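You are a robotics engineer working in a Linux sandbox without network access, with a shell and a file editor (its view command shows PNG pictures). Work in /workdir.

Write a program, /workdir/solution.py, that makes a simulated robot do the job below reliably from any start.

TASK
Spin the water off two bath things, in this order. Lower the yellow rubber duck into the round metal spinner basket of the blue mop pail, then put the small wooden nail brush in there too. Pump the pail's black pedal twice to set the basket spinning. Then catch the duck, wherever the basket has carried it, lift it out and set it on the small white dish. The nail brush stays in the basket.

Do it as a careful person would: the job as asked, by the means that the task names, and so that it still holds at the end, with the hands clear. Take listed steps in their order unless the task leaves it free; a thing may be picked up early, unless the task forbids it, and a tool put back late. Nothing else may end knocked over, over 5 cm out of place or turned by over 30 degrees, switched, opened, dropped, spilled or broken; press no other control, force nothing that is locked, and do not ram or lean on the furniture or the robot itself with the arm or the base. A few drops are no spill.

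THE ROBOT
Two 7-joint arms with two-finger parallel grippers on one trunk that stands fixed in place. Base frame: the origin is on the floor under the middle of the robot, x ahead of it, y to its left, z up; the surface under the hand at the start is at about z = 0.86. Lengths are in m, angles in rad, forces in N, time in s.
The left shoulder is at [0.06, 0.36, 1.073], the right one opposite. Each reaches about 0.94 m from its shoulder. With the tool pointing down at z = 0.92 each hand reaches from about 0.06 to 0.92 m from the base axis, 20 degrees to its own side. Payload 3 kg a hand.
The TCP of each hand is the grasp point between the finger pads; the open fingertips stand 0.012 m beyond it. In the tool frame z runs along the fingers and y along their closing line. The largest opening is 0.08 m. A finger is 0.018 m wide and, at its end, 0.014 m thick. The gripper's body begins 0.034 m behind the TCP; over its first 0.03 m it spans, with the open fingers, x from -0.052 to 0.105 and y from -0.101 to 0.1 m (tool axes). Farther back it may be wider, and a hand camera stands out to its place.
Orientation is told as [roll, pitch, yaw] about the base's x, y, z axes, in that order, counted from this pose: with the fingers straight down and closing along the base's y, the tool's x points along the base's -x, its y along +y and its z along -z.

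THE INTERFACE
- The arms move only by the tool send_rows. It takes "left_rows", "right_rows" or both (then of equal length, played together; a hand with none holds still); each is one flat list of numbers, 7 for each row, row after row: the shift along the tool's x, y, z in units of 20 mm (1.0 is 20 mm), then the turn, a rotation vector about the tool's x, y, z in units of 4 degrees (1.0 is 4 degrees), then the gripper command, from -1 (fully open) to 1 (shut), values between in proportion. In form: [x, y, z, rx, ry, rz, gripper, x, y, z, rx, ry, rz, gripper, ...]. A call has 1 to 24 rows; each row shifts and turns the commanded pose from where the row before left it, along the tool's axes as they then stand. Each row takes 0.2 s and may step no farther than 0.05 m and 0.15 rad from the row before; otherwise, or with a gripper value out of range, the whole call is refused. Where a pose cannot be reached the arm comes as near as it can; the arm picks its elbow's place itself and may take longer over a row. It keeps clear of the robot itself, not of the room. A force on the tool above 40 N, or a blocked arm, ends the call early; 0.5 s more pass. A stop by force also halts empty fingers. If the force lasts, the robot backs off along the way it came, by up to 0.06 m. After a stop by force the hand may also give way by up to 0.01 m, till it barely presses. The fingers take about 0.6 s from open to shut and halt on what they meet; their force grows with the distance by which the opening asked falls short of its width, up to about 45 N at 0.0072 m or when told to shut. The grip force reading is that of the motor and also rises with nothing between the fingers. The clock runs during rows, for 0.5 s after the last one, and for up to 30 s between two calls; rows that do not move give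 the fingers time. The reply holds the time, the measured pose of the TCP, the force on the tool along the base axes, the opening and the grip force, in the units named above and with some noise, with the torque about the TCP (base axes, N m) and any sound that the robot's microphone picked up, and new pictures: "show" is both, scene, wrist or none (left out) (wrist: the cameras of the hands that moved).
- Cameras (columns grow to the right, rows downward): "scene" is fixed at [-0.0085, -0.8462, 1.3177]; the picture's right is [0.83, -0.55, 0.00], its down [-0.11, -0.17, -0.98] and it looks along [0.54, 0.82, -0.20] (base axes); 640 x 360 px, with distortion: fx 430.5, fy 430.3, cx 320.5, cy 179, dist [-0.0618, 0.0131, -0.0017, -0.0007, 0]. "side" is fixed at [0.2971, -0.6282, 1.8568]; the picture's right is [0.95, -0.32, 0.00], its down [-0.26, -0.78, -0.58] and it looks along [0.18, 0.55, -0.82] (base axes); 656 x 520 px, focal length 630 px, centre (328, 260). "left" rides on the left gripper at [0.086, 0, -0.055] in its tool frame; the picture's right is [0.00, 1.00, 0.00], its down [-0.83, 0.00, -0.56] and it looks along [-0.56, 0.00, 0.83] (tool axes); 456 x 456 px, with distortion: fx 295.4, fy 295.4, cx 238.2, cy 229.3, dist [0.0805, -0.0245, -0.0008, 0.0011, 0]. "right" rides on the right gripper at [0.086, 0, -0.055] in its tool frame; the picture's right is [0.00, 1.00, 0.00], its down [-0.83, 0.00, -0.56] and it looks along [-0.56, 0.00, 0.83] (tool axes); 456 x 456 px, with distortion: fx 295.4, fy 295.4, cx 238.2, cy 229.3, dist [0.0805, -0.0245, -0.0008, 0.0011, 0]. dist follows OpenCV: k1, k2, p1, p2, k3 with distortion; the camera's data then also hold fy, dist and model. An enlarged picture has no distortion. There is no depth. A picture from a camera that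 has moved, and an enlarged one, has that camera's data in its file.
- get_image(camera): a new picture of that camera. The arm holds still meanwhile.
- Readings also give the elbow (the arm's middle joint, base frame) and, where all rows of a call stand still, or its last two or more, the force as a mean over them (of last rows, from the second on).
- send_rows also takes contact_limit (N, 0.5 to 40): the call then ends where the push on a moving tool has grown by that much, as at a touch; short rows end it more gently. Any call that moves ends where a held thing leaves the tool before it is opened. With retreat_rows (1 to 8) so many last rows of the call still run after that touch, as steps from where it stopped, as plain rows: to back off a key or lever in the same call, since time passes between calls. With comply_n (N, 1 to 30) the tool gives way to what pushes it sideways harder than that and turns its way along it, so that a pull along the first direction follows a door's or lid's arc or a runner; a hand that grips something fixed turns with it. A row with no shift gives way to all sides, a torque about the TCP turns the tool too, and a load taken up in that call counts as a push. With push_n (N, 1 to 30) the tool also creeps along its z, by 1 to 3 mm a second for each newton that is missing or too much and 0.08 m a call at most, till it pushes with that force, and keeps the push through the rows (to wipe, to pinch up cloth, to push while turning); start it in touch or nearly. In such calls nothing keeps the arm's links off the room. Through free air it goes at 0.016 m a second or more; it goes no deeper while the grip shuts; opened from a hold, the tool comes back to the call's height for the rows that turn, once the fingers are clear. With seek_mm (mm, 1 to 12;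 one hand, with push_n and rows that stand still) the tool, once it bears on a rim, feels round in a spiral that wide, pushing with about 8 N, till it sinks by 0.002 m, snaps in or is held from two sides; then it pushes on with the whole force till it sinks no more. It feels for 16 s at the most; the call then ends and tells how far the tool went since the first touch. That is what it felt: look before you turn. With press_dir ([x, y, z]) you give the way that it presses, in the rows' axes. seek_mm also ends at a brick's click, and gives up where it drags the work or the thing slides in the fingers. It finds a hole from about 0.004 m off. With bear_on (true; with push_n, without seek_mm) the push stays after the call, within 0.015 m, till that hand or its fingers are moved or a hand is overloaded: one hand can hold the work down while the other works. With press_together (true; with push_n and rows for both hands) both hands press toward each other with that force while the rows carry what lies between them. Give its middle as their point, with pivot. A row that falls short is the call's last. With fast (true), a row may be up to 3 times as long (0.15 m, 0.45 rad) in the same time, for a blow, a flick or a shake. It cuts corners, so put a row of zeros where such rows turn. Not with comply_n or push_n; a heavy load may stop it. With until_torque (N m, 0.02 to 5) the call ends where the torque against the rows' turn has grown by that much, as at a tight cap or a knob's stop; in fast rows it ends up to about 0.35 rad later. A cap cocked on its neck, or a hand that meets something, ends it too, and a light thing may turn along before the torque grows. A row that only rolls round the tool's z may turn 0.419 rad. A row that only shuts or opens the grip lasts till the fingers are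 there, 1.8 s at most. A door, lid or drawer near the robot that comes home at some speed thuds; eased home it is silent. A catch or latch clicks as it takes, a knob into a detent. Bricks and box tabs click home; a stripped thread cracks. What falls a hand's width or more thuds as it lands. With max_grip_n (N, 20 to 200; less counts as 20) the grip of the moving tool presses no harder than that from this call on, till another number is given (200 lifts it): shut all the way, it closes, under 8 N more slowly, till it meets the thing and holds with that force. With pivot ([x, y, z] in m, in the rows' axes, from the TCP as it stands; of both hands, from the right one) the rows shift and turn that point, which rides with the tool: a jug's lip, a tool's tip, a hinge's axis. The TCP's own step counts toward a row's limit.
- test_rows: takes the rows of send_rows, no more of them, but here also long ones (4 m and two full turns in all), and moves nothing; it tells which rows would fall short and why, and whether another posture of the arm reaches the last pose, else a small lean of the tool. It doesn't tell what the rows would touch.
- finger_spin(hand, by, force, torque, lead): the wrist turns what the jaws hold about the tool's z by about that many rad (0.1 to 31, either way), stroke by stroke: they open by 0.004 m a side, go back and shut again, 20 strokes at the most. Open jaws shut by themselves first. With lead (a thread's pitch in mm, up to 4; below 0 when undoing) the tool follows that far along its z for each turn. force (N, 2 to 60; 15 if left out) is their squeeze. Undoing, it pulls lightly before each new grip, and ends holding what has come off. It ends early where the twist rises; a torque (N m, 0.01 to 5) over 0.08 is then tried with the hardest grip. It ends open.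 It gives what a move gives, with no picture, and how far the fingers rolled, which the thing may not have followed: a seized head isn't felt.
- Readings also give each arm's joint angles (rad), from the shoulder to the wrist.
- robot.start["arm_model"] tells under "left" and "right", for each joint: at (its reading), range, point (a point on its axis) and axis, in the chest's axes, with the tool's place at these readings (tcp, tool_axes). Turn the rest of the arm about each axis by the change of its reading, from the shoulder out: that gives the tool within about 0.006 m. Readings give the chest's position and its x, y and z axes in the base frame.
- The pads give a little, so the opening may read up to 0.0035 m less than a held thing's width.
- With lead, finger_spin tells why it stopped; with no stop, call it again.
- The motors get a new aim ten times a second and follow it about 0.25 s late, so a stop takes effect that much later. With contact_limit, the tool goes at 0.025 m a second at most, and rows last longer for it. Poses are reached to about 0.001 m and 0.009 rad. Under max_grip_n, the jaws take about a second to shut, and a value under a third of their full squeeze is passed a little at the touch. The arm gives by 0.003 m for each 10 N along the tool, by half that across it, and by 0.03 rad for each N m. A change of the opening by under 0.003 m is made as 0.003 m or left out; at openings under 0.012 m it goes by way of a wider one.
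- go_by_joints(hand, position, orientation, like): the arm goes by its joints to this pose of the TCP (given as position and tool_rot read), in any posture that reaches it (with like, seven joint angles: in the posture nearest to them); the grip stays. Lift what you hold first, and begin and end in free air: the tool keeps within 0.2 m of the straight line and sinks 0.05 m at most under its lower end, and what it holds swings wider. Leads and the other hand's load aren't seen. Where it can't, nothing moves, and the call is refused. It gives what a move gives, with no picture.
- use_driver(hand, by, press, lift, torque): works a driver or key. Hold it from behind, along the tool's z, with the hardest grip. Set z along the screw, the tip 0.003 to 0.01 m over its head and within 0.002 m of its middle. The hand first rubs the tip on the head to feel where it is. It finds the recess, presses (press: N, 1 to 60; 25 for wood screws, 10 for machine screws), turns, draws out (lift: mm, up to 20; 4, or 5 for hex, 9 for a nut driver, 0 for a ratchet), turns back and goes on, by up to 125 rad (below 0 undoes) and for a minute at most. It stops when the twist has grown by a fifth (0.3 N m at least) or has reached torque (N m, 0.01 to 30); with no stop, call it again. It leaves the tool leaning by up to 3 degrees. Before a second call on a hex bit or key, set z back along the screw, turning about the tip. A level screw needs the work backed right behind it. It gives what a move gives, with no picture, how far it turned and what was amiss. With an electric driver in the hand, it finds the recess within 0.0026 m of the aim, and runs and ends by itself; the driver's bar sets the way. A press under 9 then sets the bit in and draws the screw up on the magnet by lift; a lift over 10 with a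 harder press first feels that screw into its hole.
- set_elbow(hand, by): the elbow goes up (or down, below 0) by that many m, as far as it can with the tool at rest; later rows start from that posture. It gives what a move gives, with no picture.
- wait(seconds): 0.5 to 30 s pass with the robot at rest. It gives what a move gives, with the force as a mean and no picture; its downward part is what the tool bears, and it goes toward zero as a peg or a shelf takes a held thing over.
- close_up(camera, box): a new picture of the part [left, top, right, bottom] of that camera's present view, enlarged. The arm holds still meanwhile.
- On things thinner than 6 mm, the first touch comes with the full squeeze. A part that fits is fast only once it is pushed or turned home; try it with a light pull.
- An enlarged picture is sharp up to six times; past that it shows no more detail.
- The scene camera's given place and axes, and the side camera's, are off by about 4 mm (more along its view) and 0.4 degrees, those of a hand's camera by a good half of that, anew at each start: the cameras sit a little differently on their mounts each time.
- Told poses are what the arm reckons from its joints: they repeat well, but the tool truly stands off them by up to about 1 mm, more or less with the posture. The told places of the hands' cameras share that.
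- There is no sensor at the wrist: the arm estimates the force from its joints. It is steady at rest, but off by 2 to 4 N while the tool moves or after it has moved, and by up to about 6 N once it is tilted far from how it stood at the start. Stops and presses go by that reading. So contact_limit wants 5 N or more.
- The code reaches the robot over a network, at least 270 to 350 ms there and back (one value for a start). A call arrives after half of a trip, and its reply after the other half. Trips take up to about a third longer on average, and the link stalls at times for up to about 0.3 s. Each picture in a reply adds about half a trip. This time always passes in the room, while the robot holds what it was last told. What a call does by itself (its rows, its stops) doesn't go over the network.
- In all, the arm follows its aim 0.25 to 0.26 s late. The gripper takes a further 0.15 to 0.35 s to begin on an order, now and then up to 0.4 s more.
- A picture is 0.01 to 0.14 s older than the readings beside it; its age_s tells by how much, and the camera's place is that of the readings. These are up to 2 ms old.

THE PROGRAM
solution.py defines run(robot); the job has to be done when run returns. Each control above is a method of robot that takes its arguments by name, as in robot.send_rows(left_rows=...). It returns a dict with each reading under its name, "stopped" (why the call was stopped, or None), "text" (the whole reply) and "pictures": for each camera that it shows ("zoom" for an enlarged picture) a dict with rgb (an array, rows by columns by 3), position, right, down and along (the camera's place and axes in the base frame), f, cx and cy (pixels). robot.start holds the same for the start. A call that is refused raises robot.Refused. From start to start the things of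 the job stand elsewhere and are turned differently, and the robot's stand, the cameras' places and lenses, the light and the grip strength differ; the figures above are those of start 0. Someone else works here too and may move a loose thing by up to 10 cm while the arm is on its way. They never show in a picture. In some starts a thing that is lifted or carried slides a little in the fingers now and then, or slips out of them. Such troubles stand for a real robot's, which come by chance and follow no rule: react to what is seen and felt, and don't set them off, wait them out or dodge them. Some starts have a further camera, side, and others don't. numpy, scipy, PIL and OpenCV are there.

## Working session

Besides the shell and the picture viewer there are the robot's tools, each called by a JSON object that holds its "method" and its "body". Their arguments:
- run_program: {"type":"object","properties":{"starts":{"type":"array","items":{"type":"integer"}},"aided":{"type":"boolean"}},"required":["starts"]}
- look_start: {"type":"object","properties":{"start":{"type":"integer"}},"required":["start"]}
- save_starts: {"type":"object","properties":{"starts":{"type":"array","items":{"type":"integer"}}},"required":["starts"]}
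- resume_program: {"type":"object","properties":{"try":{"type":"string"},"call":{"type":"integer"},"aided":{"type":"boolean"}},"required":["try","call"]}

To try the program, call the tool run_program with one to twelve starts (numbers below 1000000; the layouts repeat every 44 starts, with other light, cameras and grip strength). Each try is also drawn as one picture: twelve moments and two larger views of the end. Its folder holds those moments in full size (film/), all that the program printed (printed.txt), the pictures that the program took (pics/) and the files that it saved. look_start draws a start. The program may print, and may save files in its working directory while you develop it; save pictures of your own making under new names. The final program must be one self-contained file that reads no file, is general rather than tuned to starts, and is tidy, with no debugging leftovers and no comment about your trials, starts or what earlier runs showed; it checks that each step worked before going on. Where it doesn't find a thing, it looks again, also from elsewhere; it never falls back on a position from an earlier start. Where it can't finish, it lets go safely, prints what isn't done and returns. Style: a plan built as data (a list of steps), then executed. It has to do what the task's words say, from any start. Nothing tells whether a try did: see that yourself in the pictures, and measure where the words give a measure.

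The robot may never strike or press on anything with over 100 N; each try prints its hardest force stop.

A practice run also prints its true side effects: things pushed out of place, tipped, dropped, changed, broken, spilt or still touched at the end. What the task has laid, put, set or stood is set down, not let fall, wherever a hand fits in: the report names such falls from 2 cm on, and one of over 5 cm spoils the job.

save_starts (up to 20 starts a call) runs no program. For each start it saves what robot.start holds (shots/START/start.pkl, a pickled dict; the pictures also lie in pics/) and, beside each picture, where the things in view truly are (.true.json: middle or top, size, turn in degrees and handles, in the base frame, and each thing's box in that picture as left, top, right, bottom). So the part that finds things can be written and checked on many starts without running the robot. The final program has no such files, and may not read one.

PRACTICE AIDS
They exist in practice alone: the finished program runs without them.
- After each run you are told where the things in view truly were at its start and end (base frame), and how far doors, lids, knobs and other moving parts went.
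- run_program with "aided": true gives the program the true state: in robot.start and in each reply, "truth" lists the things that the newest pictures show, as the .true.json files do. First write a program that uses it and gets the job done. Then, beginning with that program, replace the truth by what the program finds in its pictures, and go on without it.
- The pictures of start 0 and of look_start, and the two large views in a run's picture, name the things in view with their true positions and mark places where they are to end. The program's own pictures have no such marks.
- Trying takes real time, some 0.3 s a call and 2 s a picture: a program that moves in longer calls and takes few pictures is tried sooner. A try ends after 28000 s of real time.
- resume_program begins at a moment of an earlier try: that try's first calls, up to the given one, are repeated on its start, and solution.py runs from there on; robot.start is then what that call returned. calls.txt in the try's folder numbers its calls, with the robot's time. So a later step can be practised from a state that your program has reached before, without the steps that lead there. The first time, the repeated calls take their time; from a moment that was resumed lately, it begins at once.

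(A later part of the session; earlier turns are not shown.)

```bash
cd /workdir; cat > tab.py <<'E'
import pickle,json,glob,sys,os
for s in sorted(int(x) for x in os.listdir('shots')):
    d=pickle.load(open(f'shots/{s}/start.pkl','rb'))
    t=json.load(open(f'shots/{s}/pics/000_left.true.json'))['things']
    print(s, d['left_position'], d['right_position'], d['left_tool_rot'],d['chest position'], list(d['pictures']))
    for th in t:
        th.pop('box',None)
        print('    ',{k:v for k,v in th.items() if k not in('moves','shut_open','tilt')})
E
python3 tab.py | head -150
```

```text
0 [0.5039, 0.1224, 1.3507] [0.5523, -0.3322, 1.3632] [0.0, 0.0, 0.0] [-0.0, -0.0, 1.073] ['scene', 'right', 'left', 'side']
     {'name': 'rubber duck', 'centre': [0.445, 0.009, 0.898], 'size': [0.086, 0.068, 0.075], 'yaw': 42.0, 'foot_top_z': [0.86, 0.935]}
     {'name': 'mop spinner basket', 'top': [0.53, -0.2, 0.978], 'size': [0.18, 0.18], 'yaw': 1.0}
     {'name': 'nail brush', 'centre': [0.465, 0.137, 0.877], 'size': [0.095, 0.036, 0.034], 'yaw': -25.0, 'foot_top_z': [0.86, 0.894]}
     {'name': 'mop pail pedal', 'centre': [0.53, -0.417, 0.956], 'handles': [[0.53, -0.445, 0.969]], 'axis': [1.0, 0.0, 0.0], 'pivot': [0.53, -0.363, 0.945], 'now': -0.0}
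     {'name': 'tablet dish', 'centre': [0.58, 0.383, 0.867], 'size': [0.104, 0.104, 0.013], 'yaw': -99.0, 'foot_top_z': [0.86, 0.873]}
     {'name': 'mop spinner basket', 'centre': [0.53, -0.2, 1.001], 'axis': [0.0, 0.0, 1.0], 'pivot': [0.53, -0.2, 0.97], 'now': 1.3}
1 [0.4603, 0.153, 1.3048] [0.4518, -0.1768, 1.3408] [0.0, 0.002, 0.0] [-0.0001, -0.0001, 1.0732] ['scene', 'right', 'left', 'side']
     {'name': 'rubber duck', 'centre': [0.441, 0.127, 0.898], 'size': [0.086, 0.068, 0.075], 'yaw': 32.0, 'foot_top_z': [0.86, 0.935]}
     {'name': 'mop spinner basket', 'top': [0.53, -0.2, 0.978], 'size': [0.18, 0.18], 'yaw': 1.0}
     {'name': 'nail brush', 'centre': [0.568, 0.301, 0.877], 'size': [0.095, 0.036, 0.034], 'yaw': 14.0, 'foot_top_z': [0.86, 0.894]}
     {'name': 'mop pail pedal', 'centre': [0.53, -0.417, 0.956], 'handles': [[0.53, -0.445, 0.969]], 'axis': [1.0, 0.0, 0.0], 'pivot': [0.53, -0.363, 0.945], 'now': -0.0}
     {'name': 'tablet dish', 'centre': [0.604, 0.419, 0.867], 'size': [0.104, 0.104, 0.013], 'yaw': -178.0, 'foot_top_z': [0.86, 0.873]}
     {'name': 'mop spinner basket', 'centre': [0.53, -0.2, 1.001], 'axis': [0.0, 0.0, 1.0], 'pivot': [0.53, -0.2, 0.97], 'now': 1.3}
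     {'name': 'spin mop pail', 'centre': [0.53, -0.21, 0.98], 'size': [0.281, 0.3, 0.24], 'yaw': 0.0, 'foot_top_z': [0.86, 1.1]}
     {'name': 'toothbrush button', 'centre': [0.708, 0.17, 0.945], 'handles': [[0.705, 0.17, 0.945]], 'axis': [1.0, 0.0, 0.0], 'now': -0.0}
     {'name': 'toothbrush button', 'centre': [0.708, 0.1, 0.945], 'handles': [[0.705, 0.1, 0.945]], 'axis': [1.0, 0.0, 0.0], 'now': -0.0}
2 [0.4487, 0.1834, 1.3731] [0.5949, -0.243, 1.317] [-0.002, -0.002, -0.001] [-0.0, -0.0002, 1.073] ['scene', 'right', 'left', 'side']
     {'name': 'rubber duck', 'centre': [0.525, 0.139, 0.898], 'size': [0.086, 0.068, 0.075], 'yaw': 89.0, 'foot_top_z': [0.86, 0.935]}
     {'name': 'mop spinner basket', 'top': [0.53, -0.1, 0.978], 'size': [0.18, 0.18], 'yaw': 1.0}
     {'name': 'nail brush', 'centre': [0.435, 0.103, 0.877], 'size': [0.095, 0.036, 0.034], 'yaw': -94.0, 'foot_top_z': [0.86, 0.894]}
     {'name': 'mop pail pedal', 'centre': [0.53, -0.317, 0.956], 'handles': [[0.53, -0.345, 0.969]], 'axis': [1.0, 0.0, 0.0], 'pivot': [0.53, -0.263, 0.945], 'now': -0.0}
     {'name': 'tablet dish', 'centre': [0.492, 0.354, 0.867], 'size': [0.104, 0.104, 0.013], 'yaw': 80.0, 'foot_top_z': [0.86, 0.873]}
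     {'name': 'mop spinner basket', 'centre': [0.53, -0.1, 1.001], 'axis': [0.0, 0.0, 1.0], 'pivot': [0.53, -0.1, 0.97], 'now': 1.3}
     {'name': 'spin mop pail', 'centre': [0.53, -0.11, 0.98], 'size': [0.281, 0.3, 0.24], 'yaw': 0.0, 'foot_top_z': [0.86, 1.1]}
3 [0.4467, 0.1881, 1.3553] [0.5064, -0.155, 1.3282] [0.0, 0.0, -0.002] [0.0001, -0.0001, 1.0728] ['scene', 'right', 'left', 'side']
     {'name': 'rubber duck', 'centre': [0.73, 0.174, 0.898], 'size': [0.086, 0.068, 0.075], 'yaw': -90.0, 'foot_top_z': [0.86, 0.935]}
     {'name': 'mop spinner basket', 'top': [0.73, -0.15, 0.978], 'size': [0.18, 0.18], 'yaw': 1.0}
     {'name': 'nail brush', 'centre': [0.634, 0.257, 0.877], 'size': [0.095, 0.036, 0.034], 'yaw': 47.0, 'foot_top_z': [0.86, 0.894]}
     {'name': 'mop pail pedal', 'centre': [0.73, -0.367, 0.956], 'handles': [[0.73, -0.395, 0.969]], 'axis': [1.0, 0.0, 0.0], 'pivot': [0.73, -0.313, 0.945], 'now': -0.0}
     {'name': 'tablet dish', 'centre': [0.731, 0.41, 0.867], 'size': [0.104, 0.104, 0.013], 'yaw': -71.0, 'foot_top_z': [0.86, 0.873]}
     {'name': 'mop spinner basket', 'centre': [0.73, -0.15, 1.001], 'axis': [0.0, 0.0, 1.0], 'pivot': [0.73, -0.15, 0.97], 'now': 1.3}
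4 [0.4216, 0.2398, 1.3847] [0.4758, -0.0968, 1.2982] [0.002, 0.0, 0.0] [0.0, -0.0001, 1.0731] ['scene', 'right', 'left', 'side']
     {'name': 'rubber duck', 'centre': [0.75, 0.167, 0.898], 'size': [0.086, 0.068, 0.075], 'yaw': -167.0, 'foot_top_z': [0.86, 0.935]}
     {'name': 'mop spinner basket', 'top': [0.68, -0.05, 0.978], 'size': [0.18, 0.18], 'yaw': 1.0}
     {'name': 'nail brush', 'centre': [0.595, 0.228, 0.877], 'size': [0.095, 0.036, 0.034], 'yaw': -48.0, 'foot_top_z': [0.86, 0.894]}
     {'name': 'mop pail pedal', 'centre': [0.68, -0.267, 0.956], 'handles': [[0.68, -0.295, 0.969]], 'axis': [1.0, 0.0, 0.0], 'pivot': [0.68, -0.213, 0.945], 'now': -0.0}
     {'name': 'tablet dish', 'centre': [0.707, 0.467, 0.867], 'size': [0.104, 0.104, 0.013], 'yaw': -97.0, 'foot_top_z': [0.86, 0.873]}
     {'name': 'mop spinner basket', 'centre': [0.68, -0.05, 1.001], 'axis': [0.0, 0.0, 1.0], 'pivot': [0.68, -0.05, 0.97], 'now': 1.3}
     {'name': 'spin mop pail', 'centre': [0.68, -0.06, 0.98], 'size': [0.281, 0.3, 0.24], 'yaw': 0.0, 'foot_top_z': [0.86, 1.1]}
5 [0.5819, 0.3111, 1.2912] [0.5633, -0.1754, 1.3026] [-0.002, 0.002, 0.0] [-0.0, 0.0, 1.0729] ['scene', 'right', 'left', 'side']
     {'name': 'rubber duck', 'centre': [0.818, 0.155, 0.898], 'size': [0.086, 0.068, 0.075], 'yaw': 167.0, 'foot_top_z': [0.86, 0.935]}
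     {'name': 'mop spinner basket', 'top': [0.73, -0.1, 0.978], 'size': [0.18, 0.18], 'yaw': 1.0}
     {'name': 'nail brush', 'centre': [0.639, 0.338, 0.877], 'size': [0.095, 0.036, 0.034], 'yaw': -160.0, 'foot_top_z': [0.86, 0.894]}
     {'name': 'mop pail pedal', 'centre': [0.73, -0.317, 0.956], 'handles': [[0.73, -0.345, 0.969]], 'axis': [1.0, 0.0, 0.0], 'pivot': [0.73, -0.263, 0.945], 'now': -0.0}
     {'name': 'tablet dish', 'centre': [0.731, 0.521, 0.867], 'size': [0.104, 0.104, 0.013], 'yaw': 162.0, 'foot_top_z': [0.86, 0.873]}
     {'name': 'mop spinner basket', 'centre': [0.73, -0.1, 1.001], 'axis': [0.0, 0.0, 1.0], 'pivot': [0.73, -0.1, 0.97], 'now': 1.3}
     {'name': 'spin mop pail', 'centre': [0.73, -0.11, 0.98], 'size': [0.281, 0.3, 0.24], 'yaw': 0.0, 'foot_top_z': [0.86, 1.1]}
6 [0.5004, 0.1672, 1.3131] [0.5542, -0.2602, 1.2839] [0.0, -0.001, 0.0] [-0.0001, 0.0001, 1.0729] ['scene', 'right', 'left', 'side']
     {'name': 'rubber duck', 'centre': [0.631, 0.037, 0.898], 'size': [0.086, 0.068, 0.075], 'yaw': -95.0, 'foot_top_z': [0.86, 0.935]}
     {'name': 'mop spinner basket', 'top': [0.73, -0.2, 0.978], 'size': [0.18, 0.18], 'yaw': 1.0}
     {'name': 'nail brush', 'centre': [0.731, -0.012, 0.877], 'size': [0.095, 0.036, 0.034], 'yaw': -177.0, 'foot_top_z': [0.86, 0.894]}
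     {'name': 'mop pail pedal', 'centre': [0.73, -0.417, 0.956], 'handles': [[0.73, -0.445, 0.969]], 'axis': [1.0, 0.0, 0.0], 'pivot': [0.73, -0.363, 0.945], 'now': -0.0}
     {'name': 'tablet dish', 'centre': [0.649, 0.265, 0.867], 'size': [0.104, 0.104, 0.013], 'yaw': 175.0, 'foot_top_z': [0.86, 0.873]}
     {'name': 'mop spinner basket', 'centre': [0.73, -0.2, 1.001], 'axis': [0.0, 0.0, 1.0], 'pivot': [0.73, -0.2, 0.97], 'now': 1.3}
     {'name': 'spin mop pail', 'centre': [0.73, -0.21, 0.98], 'size': [0.281, 0.3, 0.24], 'yaw': 0.0, 'foot_top_z': [0.86, 1.1]}
7 [0.4968, 0.2076, 1.3352] [0.5523, -0.2529, 1.3361] [0.002, 0.0, -0.002] [-0.0001, -0.0001, 1.073] ['scene', 'right', 'left', 'side']
     {'name': 'rubber duck', 'centre': [0.541, 0.068, 0.898], 'size': [0.086, 0.068, 0.075], 'yaw': 100.0, 'foot_top_z': [0.86, 0.935]}
     {'name': 'mop spinner basket', 'top': [0.48, -0.15, 0.978], 'size': [0.18, 0.18], 'yaw': 1.0}
     {'name': 'nail brush', 'centre': [0.393, 0.065, 0.877], 'size': [0.095, 0.036, 0.034], 'yaw': -87.0, 'foot_top_z': [0.86, 0.894]}
     {'name': 'mop pail pedal', 'centre': [0.48, -0.367, 0.956], 'handles': [[0.48, -0.395, 0.969]], 'axis': [1.0, 0.0, 0.0], 'pivot': [0.48, -0.313, 0.945], 'now': -0.0}
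     {'name': 'tablet dish', 'centre': [0.531, 0.428, 0.867], 'size': [0.104, 0.104, 0.013], 'yaw': 28.0, 'foot_top_z': [0.86, 0.873]}
     {'name': 'mop spinner basket', 'centre': [0.48, -0.15, 1.001], 'axis': [0.0, 0.0, 1.0], 'pivot': [0.48, -0.15, 0.97], 'now': 1.3}
     {'name': 'toothbrush button', 'centre': [0.658, 0.22, 0.945], 'handles': [[0.655, 0.22, 0.945]], 'axis': [1.0, 0.0, 0.0], 'now': -0.0}
     {'name': 'toothbrush button', 'centre': [0.658, 0.15, 0.945], 'handles': [[0.655, 0.15, 0.945]], 'axis': [1.0, 0.0, 0.0], 'now': -0.0}
     {'name': 'spin mop pail', 'centre': [0.48, -0.16, 0.98], 'size': [0.281, 0.3, 0.24], 'yaw': 0.0, 'foot_top_z': [0.86, 1.1]}
     {'name': 'electric toothbrush', 'centre': [0.675, 0.22, 0.966], 'size': [0.029, 0.029, 0.212], 'yaw': -90.0, 'foot_top_z': [0.86, 1.072]}
     {'name': 'electric toothbrush', 'centre': [0.675, 0.15, 0.966], 'size': [0.029, 0.029, 0.212], 'yaw': -90.0, 'foot_top_z': [0.86, 1.072]}
8 [0.4478, 0.3154, 1.3031] [0.4717, -0.1099, 1.3152] [0.0, 0.0, 0.0] [0.0, -0.0, 1.073] ['scene', 'right', 'left', 'side']
     {'name': 'rubber duck', 'centre': [0.803, 0.308, 0.898], 'size': [0.086, 0.068, 0.075], 'yaw': 83.0, 'foot_top_z': [0.86, 0.935]}
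     {'name': 'mop spinner basket', 'top': [0.73, -0.1, 0.978], 'size': [0.18, 0.18], 'yaw': 1.0}
     {'name': 'nail brush', 'centre': [0.64, 0.299, 0.877], 'size': [0.095, 0.036, 0.034], 'yaw': 68.0, 'foot_top_z': [0.86, 0.894]}
     {'name': 'mop pail pedal', 'centre': [0.73, -0.317, 0.956], 'handles': [[0.73, -0.345, 0.969]], 'axis': [1.0, 0.0, 0.0], 'pivot': [0.73, -0.263, 0.945], 'now': -0.0}
     {'name': 'tablet dish', 'centre': [0.775, 0.486, 0.867], 'size': [0.104, 0.104, 0.013], 'yaw': 179.0, 'foot_top_z': [0.86, 0.873]}
     {'name': 'mop spinner basket', 'centre': [0.73, -0.1, 1.001], 'axis': [0.0, 0.0, 1.0], 'pivot': [0.73, -0.1, 0.97], 'now': 1.3}
9 [0.4546, 0.1703, 1.354] [0.5421, -0.2278, 1.3374] [0.0, 0.0, 0.0] [0.0001, -0.0001, 1.073] ['scene', 'right', 'left', 'side']
     {'name': 'rubber duck', 'centre': [0.784, 0.109, 0.898], 'size': [0.086, 0.068, 0.075], 'yaw': 158.0, 'foot_top_z': [0.86, 0.935]}
     {'name': 'mop spinner basket', 'top': [0.73, -0.15, 0.978], 'size': [0.18, 0.18], 'yaw': 1.0}
     {'name': 'nail brush', 'centre': [0.718, 0.34, 0.877], 'size': [0.095, 0.036, 0.034], 'yaw': 10.0, 'foot_top_z': [0.86, 0.894]}
     {'name': 'mop pail pedal', 'centre': [0.73, -0.367, 0.956], 'handles': [[0.73, -0.395, 0.969]], 'axis': [1.0, 0.0, 0.0], 'pivot': [0.73, -0.313, 0.945], 'now': -0.0}
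     {'name': 'tablet dish', 'centre': [0.716, 0.484, 0.867], 'size': [0.104, 0.104, 0.013], 'yaw': -62.0, 'foot_top_z': [0.86, 0.873]}
     {'name': 'mop spinner basket', 'centre': [0.73, -0.15, 1.001], 'axis': [0.0, 0.0, 1.0], 'pivot': [0.73, -0.15, 0.97], 'now': 1.3}
10 [0.5152, 0.1714, 1.3418] [0.548, -0.3515, 1.3712] [0.0, 0.0, 0.0] [0.0001, 0.0, 1.073] ['scene', 'right', 'left', 'side']
     {'name': 'rubber duck', 'centre': [0.598, 0.123, 0.898], 'size': [0.086, 0.068, 0.075], 'yaw': 179.0, 'foot_top_z': [0.86, 0.935]}
     {'name': 'mop spinner basket', 'top': [0.53, -0.2, 0.978], 'size': [0.18, 0.18], 'yaw': 1.0}
     {'name': 'nail brush', 'centre': [0.602, -0.009, 0.877], 'size': [0.095, 0.036, 0.034], 'yaw': 171.0, 'foot_top_z': [0.86, 0.894]}
     {'name': 'mop pail pedal', 'centre': [0.53, -0.417, 0.956], 'handles': [[0.53, -0.445, 0.969]], 'axis': [1.0, 0.0, 0.0], 'pivot': [0.53, -0.363, 0.945], 'now': -0.0}
     {'name': 'tablet dish', 'centre': [0.462, 0.386, 0.867], 'size': [0.104, 0.104, 0.013], 'yaw': 105.0, 'foot_top_z': [0.86, 0.873]}
     {'name': 'mop spinner basket', 'centre': [0.53, -0.2, 1.001], 'axis': [0.0, 0.0, 1.0], 'pivot': [0.53, -0.2, 0.97], 'now': 1.3}
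     {'name': 'toothbrush button', 'centre': [0.708, 0.17, 0.945], 'handles': [[0.705, 0.17, 0.945]], 'axis': [1.0, 0.0, 0.0], 'now': -0.0}
     {'name': 'toothbrush button', 'centre': [0.708, 0.1, 0.945], 'handles': [[0.705, 0.1, 0.945]], 'axis': [1.0, 0.0, 0.0], 'now': -0.0}
11 [0.519, 0.2512, 1.3478] [0.515, -0.2235, 1.3785] [0.002, -0.002, 0.0] [0.0, -0.0, 1.073] ['scene', 'right', 'left', 'side']
     {'name': 'rubber duck', 'centre': [0.754, 0.224, 0.898], 'size': [0.086, 0.068, 0.075], 'yaw': -22.0, 'foot_top_z': [0.86, 0.935]}
     {'name': 'mop spinner basket', 'top': [0.73, -0.1, 0.978], 'size': [0.18, 0.18], 'yaw': 1.0}
     {'name': 'nail brush', 'centre': [0.765, 0.107, 0.877], 'size': [0.095, 0.036, 0.034], 'yaw': 178.0, 'foot_top_z': [0.86, 0.894]}
     {'name': 'mop pail pedal', 'centre': [0.73, -0.317, 0.956], 'handles': [[0.73, -0.345, 0.969]], 'axis': [1.0, 0.0, 0.0], 'pivot': [0.73, -0.263, 0.945], 'now': -0.0}
     {'name': 'tablet dish', 'centre': [0.767, 0.491, 0.867], 'size': [0.104, 0.104, 0.013], 'yaw': -38.0, 'foot_top_z': [0.86, 0.873]}
12 [0.5018, 0.2811, 1.3787] [0.4789, -0.0788, 1.3553] [-0.002, 0.0, -0.002] [0.0, -0.0001, 1.0729] ['scene', 'right', 'left', 'side']
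     {'name': 'rubber duck', 'centre': [0.71, 0.228, 0.898], 'size': [0.086, 0.068, 0.075], 'yaw': -38.0, 'foot_top_z': [0.86, 0.935]}
     {'name': 'mop spinner basket', 'top': [0.68, -0.05, 0.978], 'size': [0.18, 0.18], 'yaw': 1.0}
     {'name': 'nail brush', 'centre': [0.578, 0.377, 0.877], 'size': [0.095, 0.036, 0.034], 'yaw': 108.0, 'foot_top_z': [0.86, 0.894]}
     {'name': 'mop pail pedal', 'centre': [0.68, -0.267, 0.956], 'handles': [[0.68, -0.295, 0.969]], 'axis': [1.0, 0.0, 0.0], 'pivot': [0.68, -0.213, 0.945], 'now': -0.0}
     {'name': 'tablet dish', 'centre': [0.702, 0.411, 0.867], 'size': [0.104, 0.104, 0.013], 'yaw': 127.0, 'foot_top_z': [0.86, 0.873]}
     {'name': 'mop spinner basket', 'centre': [0.68, -0.05, 1.001], 'axis': [0.0, 0.0, 1.0], 'pivot': [0.68, -0.05, 0.97], 'now': 1.3}
13 [0.5249, 0.3637, 1.3699] [0.5462, -0.1577, 1.3305] [0.002, 0.002, -0.002] [0.0002, -0.0001, 1.0731] ['scene', 'right', 'left', 'side']
     {'name': 'rubber duck', 'centre': [0.698, 0.222, 0.898], 'size': [0.086, 0.068, 0.075], 'yaw': -110.0, 'foot_top_z': [0.86, 0.935]}
     {'name': 'mop spinner basket', 'top': [0.58, -0.05, 0.978], 'size': [0.18, 0.18], 'yaw': 1.0}
     {'name': 'nail brush', 'centre': [0.528, 0.194, 0.877], 'size': [0.095, 0.036, 0.034], 'yaw': 1.0, 'foot_top_z': [0.86, 0.894]}
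     {'name': 'mop pail pedal', 'centre': [0.58, -0.267, 0.956], 'handles': [[0.58, -0.295, 0.969]], 'axis': [1.0, 0.0, 0.0], 'pivot': [0.58, -0.213, 0.945], 'now': -0.0}
     {'name': 'tablet dish', 'centre': [0.563, 0.378, 0.867], 'size': [0.104, 0.104, 0.013], 'yaw': 65.0, 'foot_top_z': [0.86, 0.873]}
     {'name': 'mop spinner basket', 'centre': [0.58, -0.05, 1.001], 'axis': [0.0, 0.0, 1.0], 'pivot': [0.58, -0.05, 0.97], 'now': 1.3}
     {'name': 'spin mop pail', 'centre': [0.58, -0.06, 0.98], 'size': [0.281, 0.3, 0.24], 'yaw': 0.0, 'foot_top_z': [0.86, 1.1]}
14 [0.59, 0.198, 1.2938] [0.4439, -0.1951, 1.3668] [0.0, 0.002, 0.0] [0.0001, -0.0, 1.0729] ['scene', 'right', 'left', 'side']
     {'name': 'rubber duck', 'centre': [0.542, 0.062, 0.898], 'size': [0.086, 0.068, 0.075], 'yaw': 96.0, 'foot_top_z': [0.86, 0.935]}
     {'name': 'mop spinner basket', 'top': [0.48, -0.15, 0.978], 'size': [0.18, 0.18], 'yaw': 1.0}
     {'name': 'nail brush', 'centre': [0.375, 0.119, 0.877], 'size': [0.095, 0.036, 0.034], 'yaw': -76.0, 'foot_top_z': [0.86, 0.894]}
     {'name': 'mop pail pedal', 'centre': [0.48, -0.367, 0.956], 'handles': [[0.48, -0.395, 0.969]], 'axis': [1.0, 0.0, 0.0], 'pivot': [0.48, -0.313, 0.945], 'now': -0.0}
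     {'name': 'tablet dish', 'centre': [0.414, 0.369, 0.867], 'size': [0.104, 0.104, 0.013], 'yaw': -10.0, 'foot_top_z': [0.86, 0.873]}
     {'name': 'toothbrush button', 'centre': [0.658, 0.22, 0.945], 'handles': [[0.655, 0.22, 0.945]], 'axis': [1.0, 0.0, 0.0], 'now': -0.0}
     {'name': 'toothbrush button', 'centre': [0.658, 0.15, 0.945], 'handles': [[0.655, 0.15, 0.945]], 'axis': [1.0, 0.0, 0.0], 'now': -0.0}
     {'name': 'mop spinner basket', 'centre': [0.48, -0.15, 1.001], 'axis': [0.0, 0.0, 1.0], 'pivot': [0.48, -0.15, 0.97], 'now': 1.3}
     {'name': 'electric toothbrush', 'centre': [0.675, 0.22, 0.966], 'size': [0.029, 0.029, 0.212], 'yaw': -90.0, 'foot_top_z': [0.86, 1.072]}
     {'name': 'electric toothbrush', 'centre': [0.675, 0.15, 0.966], 'size': [0.029, 0.029, 0.212], 'yaw': -90.0, 'foot_top_z': [0.86, 1.072]}
     {'name': 'steriliser start button', 'centre': [0.766, 0.325, 0.923], 'handles': [[0.766, 0.325, 0.925]], 'axis': [0.0, 0.0, -1.0], 'now': -0.0}
     {'name': 'rechargeable battery', 'centre': [0.67, 0.06, 0.884], 'size': [0.014, 0.014, 0.049], 'yaw': -90.0, 'foot_top_z': [0.86, 0.909]}
     {'name': 'retainer cup', 'centre': [0.67, 0.33, 0.888], 'size': [0.091, 0.091, 0.055], 'yaw': -90.0, 'foot_top_z': [0.86, 0.915]}
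     {'name': 'spin mop pail', 'centre': [0.48, -0.16, 0.98], 'size': [0.281, 0.3, 0.24], 'yaw': 0.0, 'foot_top_z': [0.86, 1.1]}
15 [0.4869, 0.2836, 1.3275] [0.4424, -0.1991, 1.3721] [0.002, 0.0, 0.0] [0.0001, 0.0, 1.073] ['scene', 'right', 'left', 'side']
     {'name': 'rubber duck', 'centre': [0.651, 0.214, 0.898], 'size': [0.086, 0.068, 0.075], 'yaw': 102.0, 'foot_top_z': [0.86, 0.935]}
     {'name': 'mop spinner basket', 'top': [0.73, -0.1, 0.978], 'size': [0.18, 0.18], 'yaw': 1.0}
     {'name': 'nail brush', 'centre': [0.686, 0.093, 0.877], 'size': [0.095, 0.036, 0.034], 'yaw': 31.0, 'foot_top_z': [0.86, 0.894]}
     {'name': 'mop pail pedal', 'centre': [0.73, -0.317, 0.956], 'handles': [[0.73, -0.345, 0.969]], 'axis': [1.0, 0.0, 0.0], 'pivot': [0.73, -0.263, 0.945], 'now': -0.0}
     {'name': 'tablet dish', 'centre': [0.691, 0.411, 0.867], 'size': [0.104, 0.104, 0.013], 'yaw': -72.0, 'foot_top_z': [0.86, 0.873]}
16 [0.5296, 0.2285, 1.3144] [0.4643, -0.1395, 1.3103] [0.0, 0.0, 0.0] [0.0, 0.0, 1.073] ['scene', 'right', 'left', 'side']
     {'name': 'rubber duck', 'centre': [0.459, 0.214, 0.898], 'size': [0.086, 0.068, 0.075], 'yaw': 120.0, 'foot_top_z': [0.86, 0.935]}
     {'name': 'mop spinner basket', 'top': [0.43, -0.1, 0.978], 'size': [0.18, 0.18], 'yaw': 1.0}
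     {'name': 'nail brush', 'centre': [0.403, 0.104, 0.877], 'size': [0.095, 0.036, 0.034], 'yaw': 148.0, 'foot_top_z': [0.86, 0.894]}
     {'name': 'mop pail pedal', 'centre': [0.43, -0.317, 0.956], 'handles': [[0.43, -0.345, 0.969]], 'axis': [1.0, 0.0, 0.0], 'pivot': [0.43, -0.263, 0.945], 'now': -0.0}
     {'name': 'tablet dish', 'centre': [0.477, 0.434, 0.867], 'size': [0.104, 0.104, 0.013], 'yaw': 74.0, 'foot_top_z': [0.86, 0.873]}
     {'name': 'mop spinner basket', 'centre': [0.43, -0.1, 1.001], 'axis': [0.0, 0.0, 1.0], 'pivot': [0.43, -0.1, 0.97], 'now': 1.3}
     {'name': 'toothbrush button', 'centre': [0.608, 0.2, 0.945], 'handles': [[0.605, 0.2, 0.945]], 'axis': [1.0, 0.0, 0.0], 'now': -0.0}
     {'name': 'toothbrush button', 'centre': [0.608, 0.27, 0.945], 'handles': [[0.605, 0.27, 0.945]], 'axis': [1.0, 0.0, 0.0], 'now': -0.0}
     {'name': 'spin mop pail', 'centre': [0.43, -0.11, 0.98], 'size': [0.281, 0.3, 0.24], 'yaw': 0.0, 'foot_top_z': [0.86, 1.1]}
     {'name': 'electric toothbrush', 'centre': [0.625, 0.2, 0.966], 'size': [0.029, 0.029, 0.212], 'yaw': -90.0, 'foot_top_z': [0.86, 1.072]}
     {'name': 'electric toothbrush', 'centre': [0.625, 0.27, 0.966], 'size': [0.029, 0.029, 0.212], 'yaw': -90.0, 'foot_top_z': [0.86, 1.072]}
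     {'name': 'eye drops bottle', 'centre': [0.966, 0.271, 1.312], 'size': [0.04, 0.04, 0.085], 'yaw': -64.0, 'foot_top_z': [1.27, 1.355]}
17 [0.3959, 0.4229, 1.3088] [0.3353, 0.0221, 1.3754] [0.0, -0.004, 0.004] [-0.0, -0.0001, 1.073] ['scene', 'right', 'left', 'side']
     {'name': 'rubber duck', 'centre': [0.496, 0.663, 0.898], 'size': [0.086, 0.068, 0.075], 'yaw': -140.0, 'foot_top_z': [0.86, 0.935]}
     {'name': 'mop spinner basket', 'top': [0.587, 0.445, 0.978], 'size': [0.18, 0.18], 'yaw': 46.0}
     {'name': 'nail brush', 'centre': [0.294, 0.656, 0.877], 'size': [0.095, 0.036, 0.034], 'yaw': 83.0, 'foot_top_z': [0.86, 0.894]}Traceback (most recent call last):
  File "/workdir/tab.py", line 8, in <module>
    print('    ',{k:v for k,v in th.items() if k not in('moves','shut_open','tilt')})
    ~~~~~^^^^^^^^^^^^^^^^^^^^^^^^^^^^^^^^^^^^^^^^^^^^^^^^^^^^^^^^^^^^^^^^^^^^^^^^^^^^
BrokenPipeError: [Errno 32] Broken pipe
```

{"method": "save_starts", "body": {"starts": [40,41,42,43,44,45,46,47,61,62]}}

```text
shots/40: start.pkl, pics/000_scene.true.json, pics/000_right.true.json, pics/000_left.true.json, pics/000_side.true.json
shots/41: start.pkl, pics/000_scene.true.json, pics/000_right.true.json, pics/000_left.true.json, pics/000_side.true.json
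shots/42: start.pkl, pics/000_scene.true.json, pics/000_right.true.json, pics/000_left.true.json, pics/000_side.true.json
shots/43: start.pkl, pics/000_scene.true.json, pics/000_right.true.json, pics/000_left.true.json, pics/000_side.true.json
shots/44: start.pkl, pics/000_scene.true.json, pics/000_right.true.json, pics/000_left.true.json, pics/000_side.true.json
shots/45: start.pkl, pics/000_scene.true.json, pics/000_right.true.json, pics/000_left.true.json, pics/000_side.true.json
shots/46: start.pkl, pics/000_scene.true.json, pics/000_right.true.json, pics/000_left.true.json, pics/000_side.true.json
shots/47: start.pkl, pics/000_scene.true.json, pics/000_right.true.json, pics/000_left.true.json, pics/000_side.true.json
shots/61: start.pkl, pics/000_scene.true.json, pics/000_right.true.json, pics/000_left.true.json, pics/000_side.true.json
shots/62: start.pkl, pics/000_scene.true.json, pics/000_right.true.json, pics/000_left.true.json, pics/000_side.true.json
```

```bash
cd /workdir; cat > tab.py <<'E'
import pickle,json,glob,sys,os
for s in sorted(int(x) for x in os.listdir('shots')):
    d=pickle.load(open(f'shots/{s}/start.pkl','rb'))
    t=json.load(open(f'shots/{s}/pics/000_left.true.json'))['things']
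    g=lambda n,k:[x for x in t if x['name']==n and k in x][0]
    du=g('rubber duck','yaw');b=g('nail brush','yaw');di=g('tablet dish','yaw');ba=g('mop spinner basket','top');p=g('mop pail pedal','pivot')
    f=lambda v:'(%.2f,%.2f)'%tuple(v[:2])
    print(s,'L',f(d['left_position']),'R',f(d['right_position']),'z%.2f'%du['foot_top_z'][0],'bask',f(ba['top']),int(ba['yaw']),'ped',f(p['handles'][0]),'duck',f(du['centre']),int(du['yaw']),'br',f(b['centre']),int(b['yaw']),'dish',f(di['centre']),'side' in d['pictures'], 'ch%.2f'%d['chest position'][2], du['size'] if du['size']!=[0.086,0.068,0.075] else '')
E
python3 tab.py
```

```text
0 L (0.50,0.12) R (0.55,-0.33) z0.86 bask (0.53,-0.20) 1 ped (0.53,-0.45) duck (0.45,0.01) 42 br (0.47,0.14) -25 dish (0.58,0.38) True ch1.07 
1 L (0.46,0.15) R (0.45,-0.18) z0.86 bask (0.53,-0.20) 1 ped (0.53,-0.45) duck (0.44,0.13) 32 br (0.57,0.30) 14 dish (0.60,0.42) True ch1.07 
2 L (0.45,0.18) R (0.59,-0.24) z0.86 bask (0.53,-0.10) 1 ped (0.53,-0.34) duck (0.53,0.14) 89 br (0.43,0.10) -94 dish (0.49,0.35) True ch1.07 
3 L (0.45,0.19) R (0.51,-0.15) z0.86 bask (0.73,-0.15) 1 ped (0.73,-0.40) duck (0.73,0.17) -90 br (0.63,0.26) 47 dish (0.73,0.41) True ch1.07 
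4 L (0.42,0.24) R (0.48,-0.10) z0.86 bask (0.68,-0.05) 1 ped (0.68,-0.29) duck (0.75,0.17) -167 br (0.59,0.23) -48 dish (0.71,0.47) True ch1.07 
5 L (0.58,0.31) R (0.56,-0.18) z0.86 bask (0.73,-0.10) 1 ped (0.73,-0.34) duck (0.82,0.15) 167 br (0.64,0.34) -160 dish (0.73,0.52) True ch1.07 
6 L (0.50,0.17) R (0.55,-0.26) z0.86 bask (0.73,-0.20) 1 ped (0.73,-0.45) duck (0.63,0.04) -95 br (0.73,-0.01) -177 dish (0.65,0.27) True ch1.07 
7 L (0.50,0.21) R (0.55,-0.25) z0.86 bask (0.48,-0.15) 1 ped (0.48,-0.40) duck (0.54,0.07) 100 br (0.39,0.07) -87 dish (0.53,0.43) True ch1.07 
8 L (0.45,0.32) R (0.47,-0.11) z0.86 bask (0.73,-0.10) 1 ped (0.73,-0.34) duck (0.80,0.31) 83 br (0.64,0.30) 68 dish (0.78,0.49) True ch1.07 
9 L (0.45,0.17) R (0.54,-0.23) z0.86 bask (0.73,-0.15) 1 ped (0.73,-0.40) duck (0.78,0.11) 158 br (0.72,0.34) 10 dish (0.72,0.48) True ch1.07 
10 L (0.52,0.17) R (0.55,-0.35) z0.86 bask (0.53,-0.20) 1 ped (0.53,-0.45) duck (0.60,0.12) 179 br (0.60,-0.01) 171 dish (0.46,0.39) True ch1.07 
11 L (0.52,0.25) R (0.52,-0.22) z0.86 bask (0.73,-0.10) 1 ped (0.73,-0.34) duck (0.75,0.22) -22 br (0.77,0.11) 178 dish (0.77,0.49) True ch1.07 
12 L (0.50,0.28) R (0.48,-0.08) z0.86 bask (0.68,-0.05) 1 ped (0.68,-0.29) duck (0.71,0.23) -38 br (0.58,0.38) 108 dish (0.70,0.41) True ch1.07 
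13 L (0.52,0.36) R (0.55,-0.16) z0.86 bask (0.58,-0.05) 1 ped (0.58,-0.29) duck (0.70,0.22) -110 br (0.53,0.19) 1 dish (0.56,0.38) True ch1.07 
14 L (0.59,0.20) R (0.44,-0.20) z0.86 bask (0.48,-0.15) 1 ped (0.48,-0.40) duck (0.54,0.06) 96 br (0.38,0.12) -76 dish (0.41,0.37) True ch1.07 
15 L (0.49,0.28) R (0.44,-0.20) z0.86 bask (0.73,-0.10) 1 ped (0.73,-0.34) duck (0.65,0.21) 102 br (0.69,0.09) 31 dish (0.69,0.41) True ch1.07 
16 L (0.53,0.23) R (0.46,-0.14) z0.86 bask (0.43,-0.10) 1 ped (0.43,-0.34) duck (0.46,0.21) 120 br (0.40,0.10) 148 dish (0.48,0.43) True ch1.07 
17 L (0.40,0.42) R (0.34,0.02) z0.86 bask (0.59,0.45) 46 ped (0.76,0.27) duck (0.50,0.66) -140 br (0.29,0.66) 83 dish (0.18,0.76) True ch1.07 
18 L (0.33,-0.07) R (0.42,-0.44) z0.86 bask (0.45,-0.59) -44 ped (0.27,-0.76) duck (0.72,-0.42) -73 br (0.60,-0.37) 160 dish (0.77,-0.22) True ch1.07 
19 L (0.46,0.15) R (0.43,-0.23) z0.86 bask (0.63,-0.20) 1 ped (0.63,-0.45) duck (0.64,0.01) -157 br (0.69,0.29) -70 dish (0.72,0.15) True ch1.07 
20 L (0.44,0.21) R (0.47,-0.12) z0.86 bask (0.68,-0.05) 1 ped (0.68,-0.29) duck (0.74,0.18) 149 br (0.61,0.19) 65 dish (0.65,0.60) True ch1.07 
21 L (0.50,0.27) R (0.46,-0.16) z0.86 bask (0.43,-0.10) 1 ped (0.43,-0.34) duck (0.43,0.31) -9 br (0.36,0.13) -86 dish (0.47,0.45) True ch1.07 
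22 L (0.51,0.24) R (0.45,-0.18) z0.86 bask (0.48,-0.15) 1 ped (0.48,-0.40) duck (0.55,0.05) 84 br (0.38,0.29) -88 dish (0.50,0.33) True ch1.07 
23 L (0.50,0.22) R (0.60,-0.15) z0.86 bask (0.78,-0.05) 1 ped (0.78,-0.29) duck (0.88,0.27) -53 br (0.71,0.18) 159 dish (0.71,0.36) True ch1.07 
24 L (0.51,0.22) R (0.48,-0.25) z0.86 bask (0.48,-0.15) 1 ped (0.48,-0.40) duck (0.44,0.16) 109 br (0.50,0.07) 166 dish (0.43,0.48) True ch1.07 
25 L (0.41,-0.00) R (0.45,-0.48) z0.86 bask (0.52,-0.59) -44 ped (0.34,-0.76) duck (0.81,-0.41) -40 br (0.64,-0.32) 53 dish (0.76,-0.23) True ch1.07 
26 L (0.41,0.27) R (0.47,-0.11) z0.86 bask (0.68,-0.05) 1 ped (0.68,-0.29) duck (0.75,0.26) 44 br (0.59,0.16) -59 dish (0.74,0.51) True ch1.07 
27 L (0.43,0.22) R (0.47,-0.10) z0.86 bask (0.48,-0.15) 1 ped (0.48,-0.40) duck (0.53,0.21) -19 br (0.42,0.31) 124 dish (0.47,0.45) True ch1.07 
28 L (0.47,0.12) R (0.47,-0.22) z0.86 bask (0.53,-0.20) 1 ped (0.53,-0.45) duck (0.44,0.25) 84 br (0.45,-0.02) -174 dish (0.54,0.37) True ch1.07 
29 L (0.46,0.48) R (0.33,0.04) z0.86 bask (0.62,0.41) 46 ped (0.80,0.24) duck (0.44,0.53) -3 br (0.21,0.72) 21 dish (0.12,0.84) True ch1.07 
30 L (0.49,0.21) R (0.51,-0.18) z0.86 bask (0.68,-0.15) 1 ped (0.68,-0.40) duck (0.63,0.27) 10 br (0.70,0.16) -140 dish (0.72,0.43) True ch1.07 
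31 L (0.58,0.29) R (0.56,-0.25) z0.86 bask (0.73,-0.10) 1 ped (0.73,-0.34) duck (0.80,0.17) -23 br (0.67,0.14) 4 dish (0.75,0.49) True ch1.07 
32 L (0.50,0.15) R (0.50,-0.26) z0.86 bask (0.68,-0.15) 1 ped (0.68,-0.40) duck (0.75,0.11) 161 br (0.64,0.08) 63 dish (0.74,0.41) True ch1.07 
33 L (0.45,0.18) R (0.43,-0.22) z0.86 bask (0.48,-0.15) 1 ped (0.48,-0.40) duck (0.58,0.12) -180 br (0.41,0.09) 100 dish (0.54,0.28) True ch1.07 
34 L (0.52,0.17) R (0.46,-0.16) z0.86 bask (0.68,-0.15) 1 ped (0.68,-0.40) duck (0.63,0.07) -167 br (0.70,0.18) 144 dish (0.70,0.49) True ch1.07 
35 L (0.46,0.17) R (0.47,-0.27) z0.86 bask (0.48,-0.15) 1 ped (0.48,-0.40) duck (0.55,0.06) -54 br (0.40,0.12) -106 dish (0.45,0.34) True ch1.07 
36 L (0.48,0.22) R (0.53,-0.28) z0.86 bask (0.58,-0.15) 1 ped (0.58,-0.40) duck (0.55,0.31) -138 br (0.57,0.07) 7 dish (0.52,0.16) True ch1.07 
37 L (0.50,0.22) R (0.53,-0.27) z0.86 bask (0.53,-0.10) 1 ped (0.53,-0.34) duck (0.45,0.20) 3 br (0.51,0.10) 27 dish (0.52,0.34) True ch1.07 
38 L (0.45,0.18) R (0.51,-0.20) z0.86 bask (0.48,-0.15) 1 ped (0.48,-0.40) duck (0.55,0.13) 90 br (0.42,0.17) 53 dish (0.47,0.43) True ch1.07 
39 L (0.49,0.24) R (0.46,-0.14) z0.86 bask (0.68,-0.15) 1 ped (0.68,-0.40) duck (0.78,0.09) 45 br (0.67,0.17) 126 dish (0.73,0.48) True ch1.07 
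40 L (0.33,-0.05) R (0.44,-0.46) z0.86 bask (0.41,-0.62) -44 ped (0.24,-0.80) duck (0.61,-0.50) 151 br (0.53,-0.45) -144 dish (0.72,-0.23) True ch1.07 
41 L (0.44,0.20) R (0.49,-0.21) z0.86 bask (0.68,-0.10) 1 ped (0.68,-0.34) duck (0.70,0.20) 52 br (0.60,0.32) -114 dish (0.74,0.37) True ch1.07 
42 L (0.49,0.23) R (0.46,-0.15) z0.86 bask (0.73,-0.15) 1 ped (0.73,-0.40) duck (0.72,0.12) -159 br (0.64,0.33) -53 dish (0.80,0.37) True ch1.07 
43 L (0.59,0.38) R (0.51,-0.19) z0.86 bask (0.73,-0.10) 1 ped (0.73,-0.34) duck (0.75,0.31) 156 br (0.64,0.14) -143 dish (0.68,0.46) True ch1.07 
44 L (0.55,0.16) R (0.48,-0.29) z0.86 bask (0.53,-0.20) 1 ped (0.53,-0.45) duck (0.45,0.01) 42 br (0.47,0.14) -25 dish (0.58,0.38) True ch1.07 
45 L (0.46,0.17) R (0.54,-0.18) z0.86 bask (0.53,-0.20) 1 ped (0.53,-0.45) duck (0.44,0.13) 32 br (0.57,0.30) 14 dish (0.60,0.42) True ch1.07 
46 L (0.52,0.28) R (0.47,-0.13) z0.86 bask (0.53,-0.10) 1 ped (0.53,-0.34) duck (0.53,0.14) 89 br (0.43,0.10) -94 dish (0.49,0.35) True ch1.07 
47 L (0.45,0.17) R (0.51,-0.21) z0.86 bask (0.73,-0.15) 1 ped (0.73,-0.40) duck (0.73,0.17) -90 br (0.63,0.26) 47 dish (0.73,0.41) True ch1.07 
61 L (0.31,0.43) R (0.33,0.07) z0.86 bask (0.59,0.45) 46 ped (0.76,0.27) duck (0.50,0.66) -140 br (0.29,0.66) 83 dish (0.18,0.76) True ch1.07 
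62 L (0.48,-0.03) R (0.34,-0.46) z0.86 bask (0.45,-0.59) -44 ped (0.27,-0.76) duck (0.72,-0.42) -73 br (0.60,-0.37) 160 dish (0.77,-0.22) True ch1.07 
```

```bash
cd /workdir; mkdir -p view; cat > mont.py <<'E'
import pickle,sys,cv2,numpy as np
rows=[]
for s in sys.argv[2:]:
    d=pickle.load(open(f'shots/{s}/start.pkl','rb'))
    ims=[]
    for c in ['scene','side','left','right']:
        im=d['pictures'][c]['rgb'][:,:,::-1]
        h=360
        im=cv2.resize(im,(int(im.shape[1]*h/im.shape[0]),h),interpolation=cv2.INTER_AREA).copy()
        cv2.putText(im,f'{s} {c}',(5,20),0,0.6,(0,0,255),2)
        ims.append(im)
    rows.append(np.hstack(ims))
w=max(r.shape[1] for r in rows)
rows=[np.pad(r,((0,0),(0,w-r.shape[1]),(0,0))) for r in rows]
cv2.imwrite(sys.argv[1],np.vstack(rows))
E
python3 mont.py view/m1.png 17 18 29 40; python3 mont.py view/m2.png 6 16 23 36
```

```text
(no output)
```

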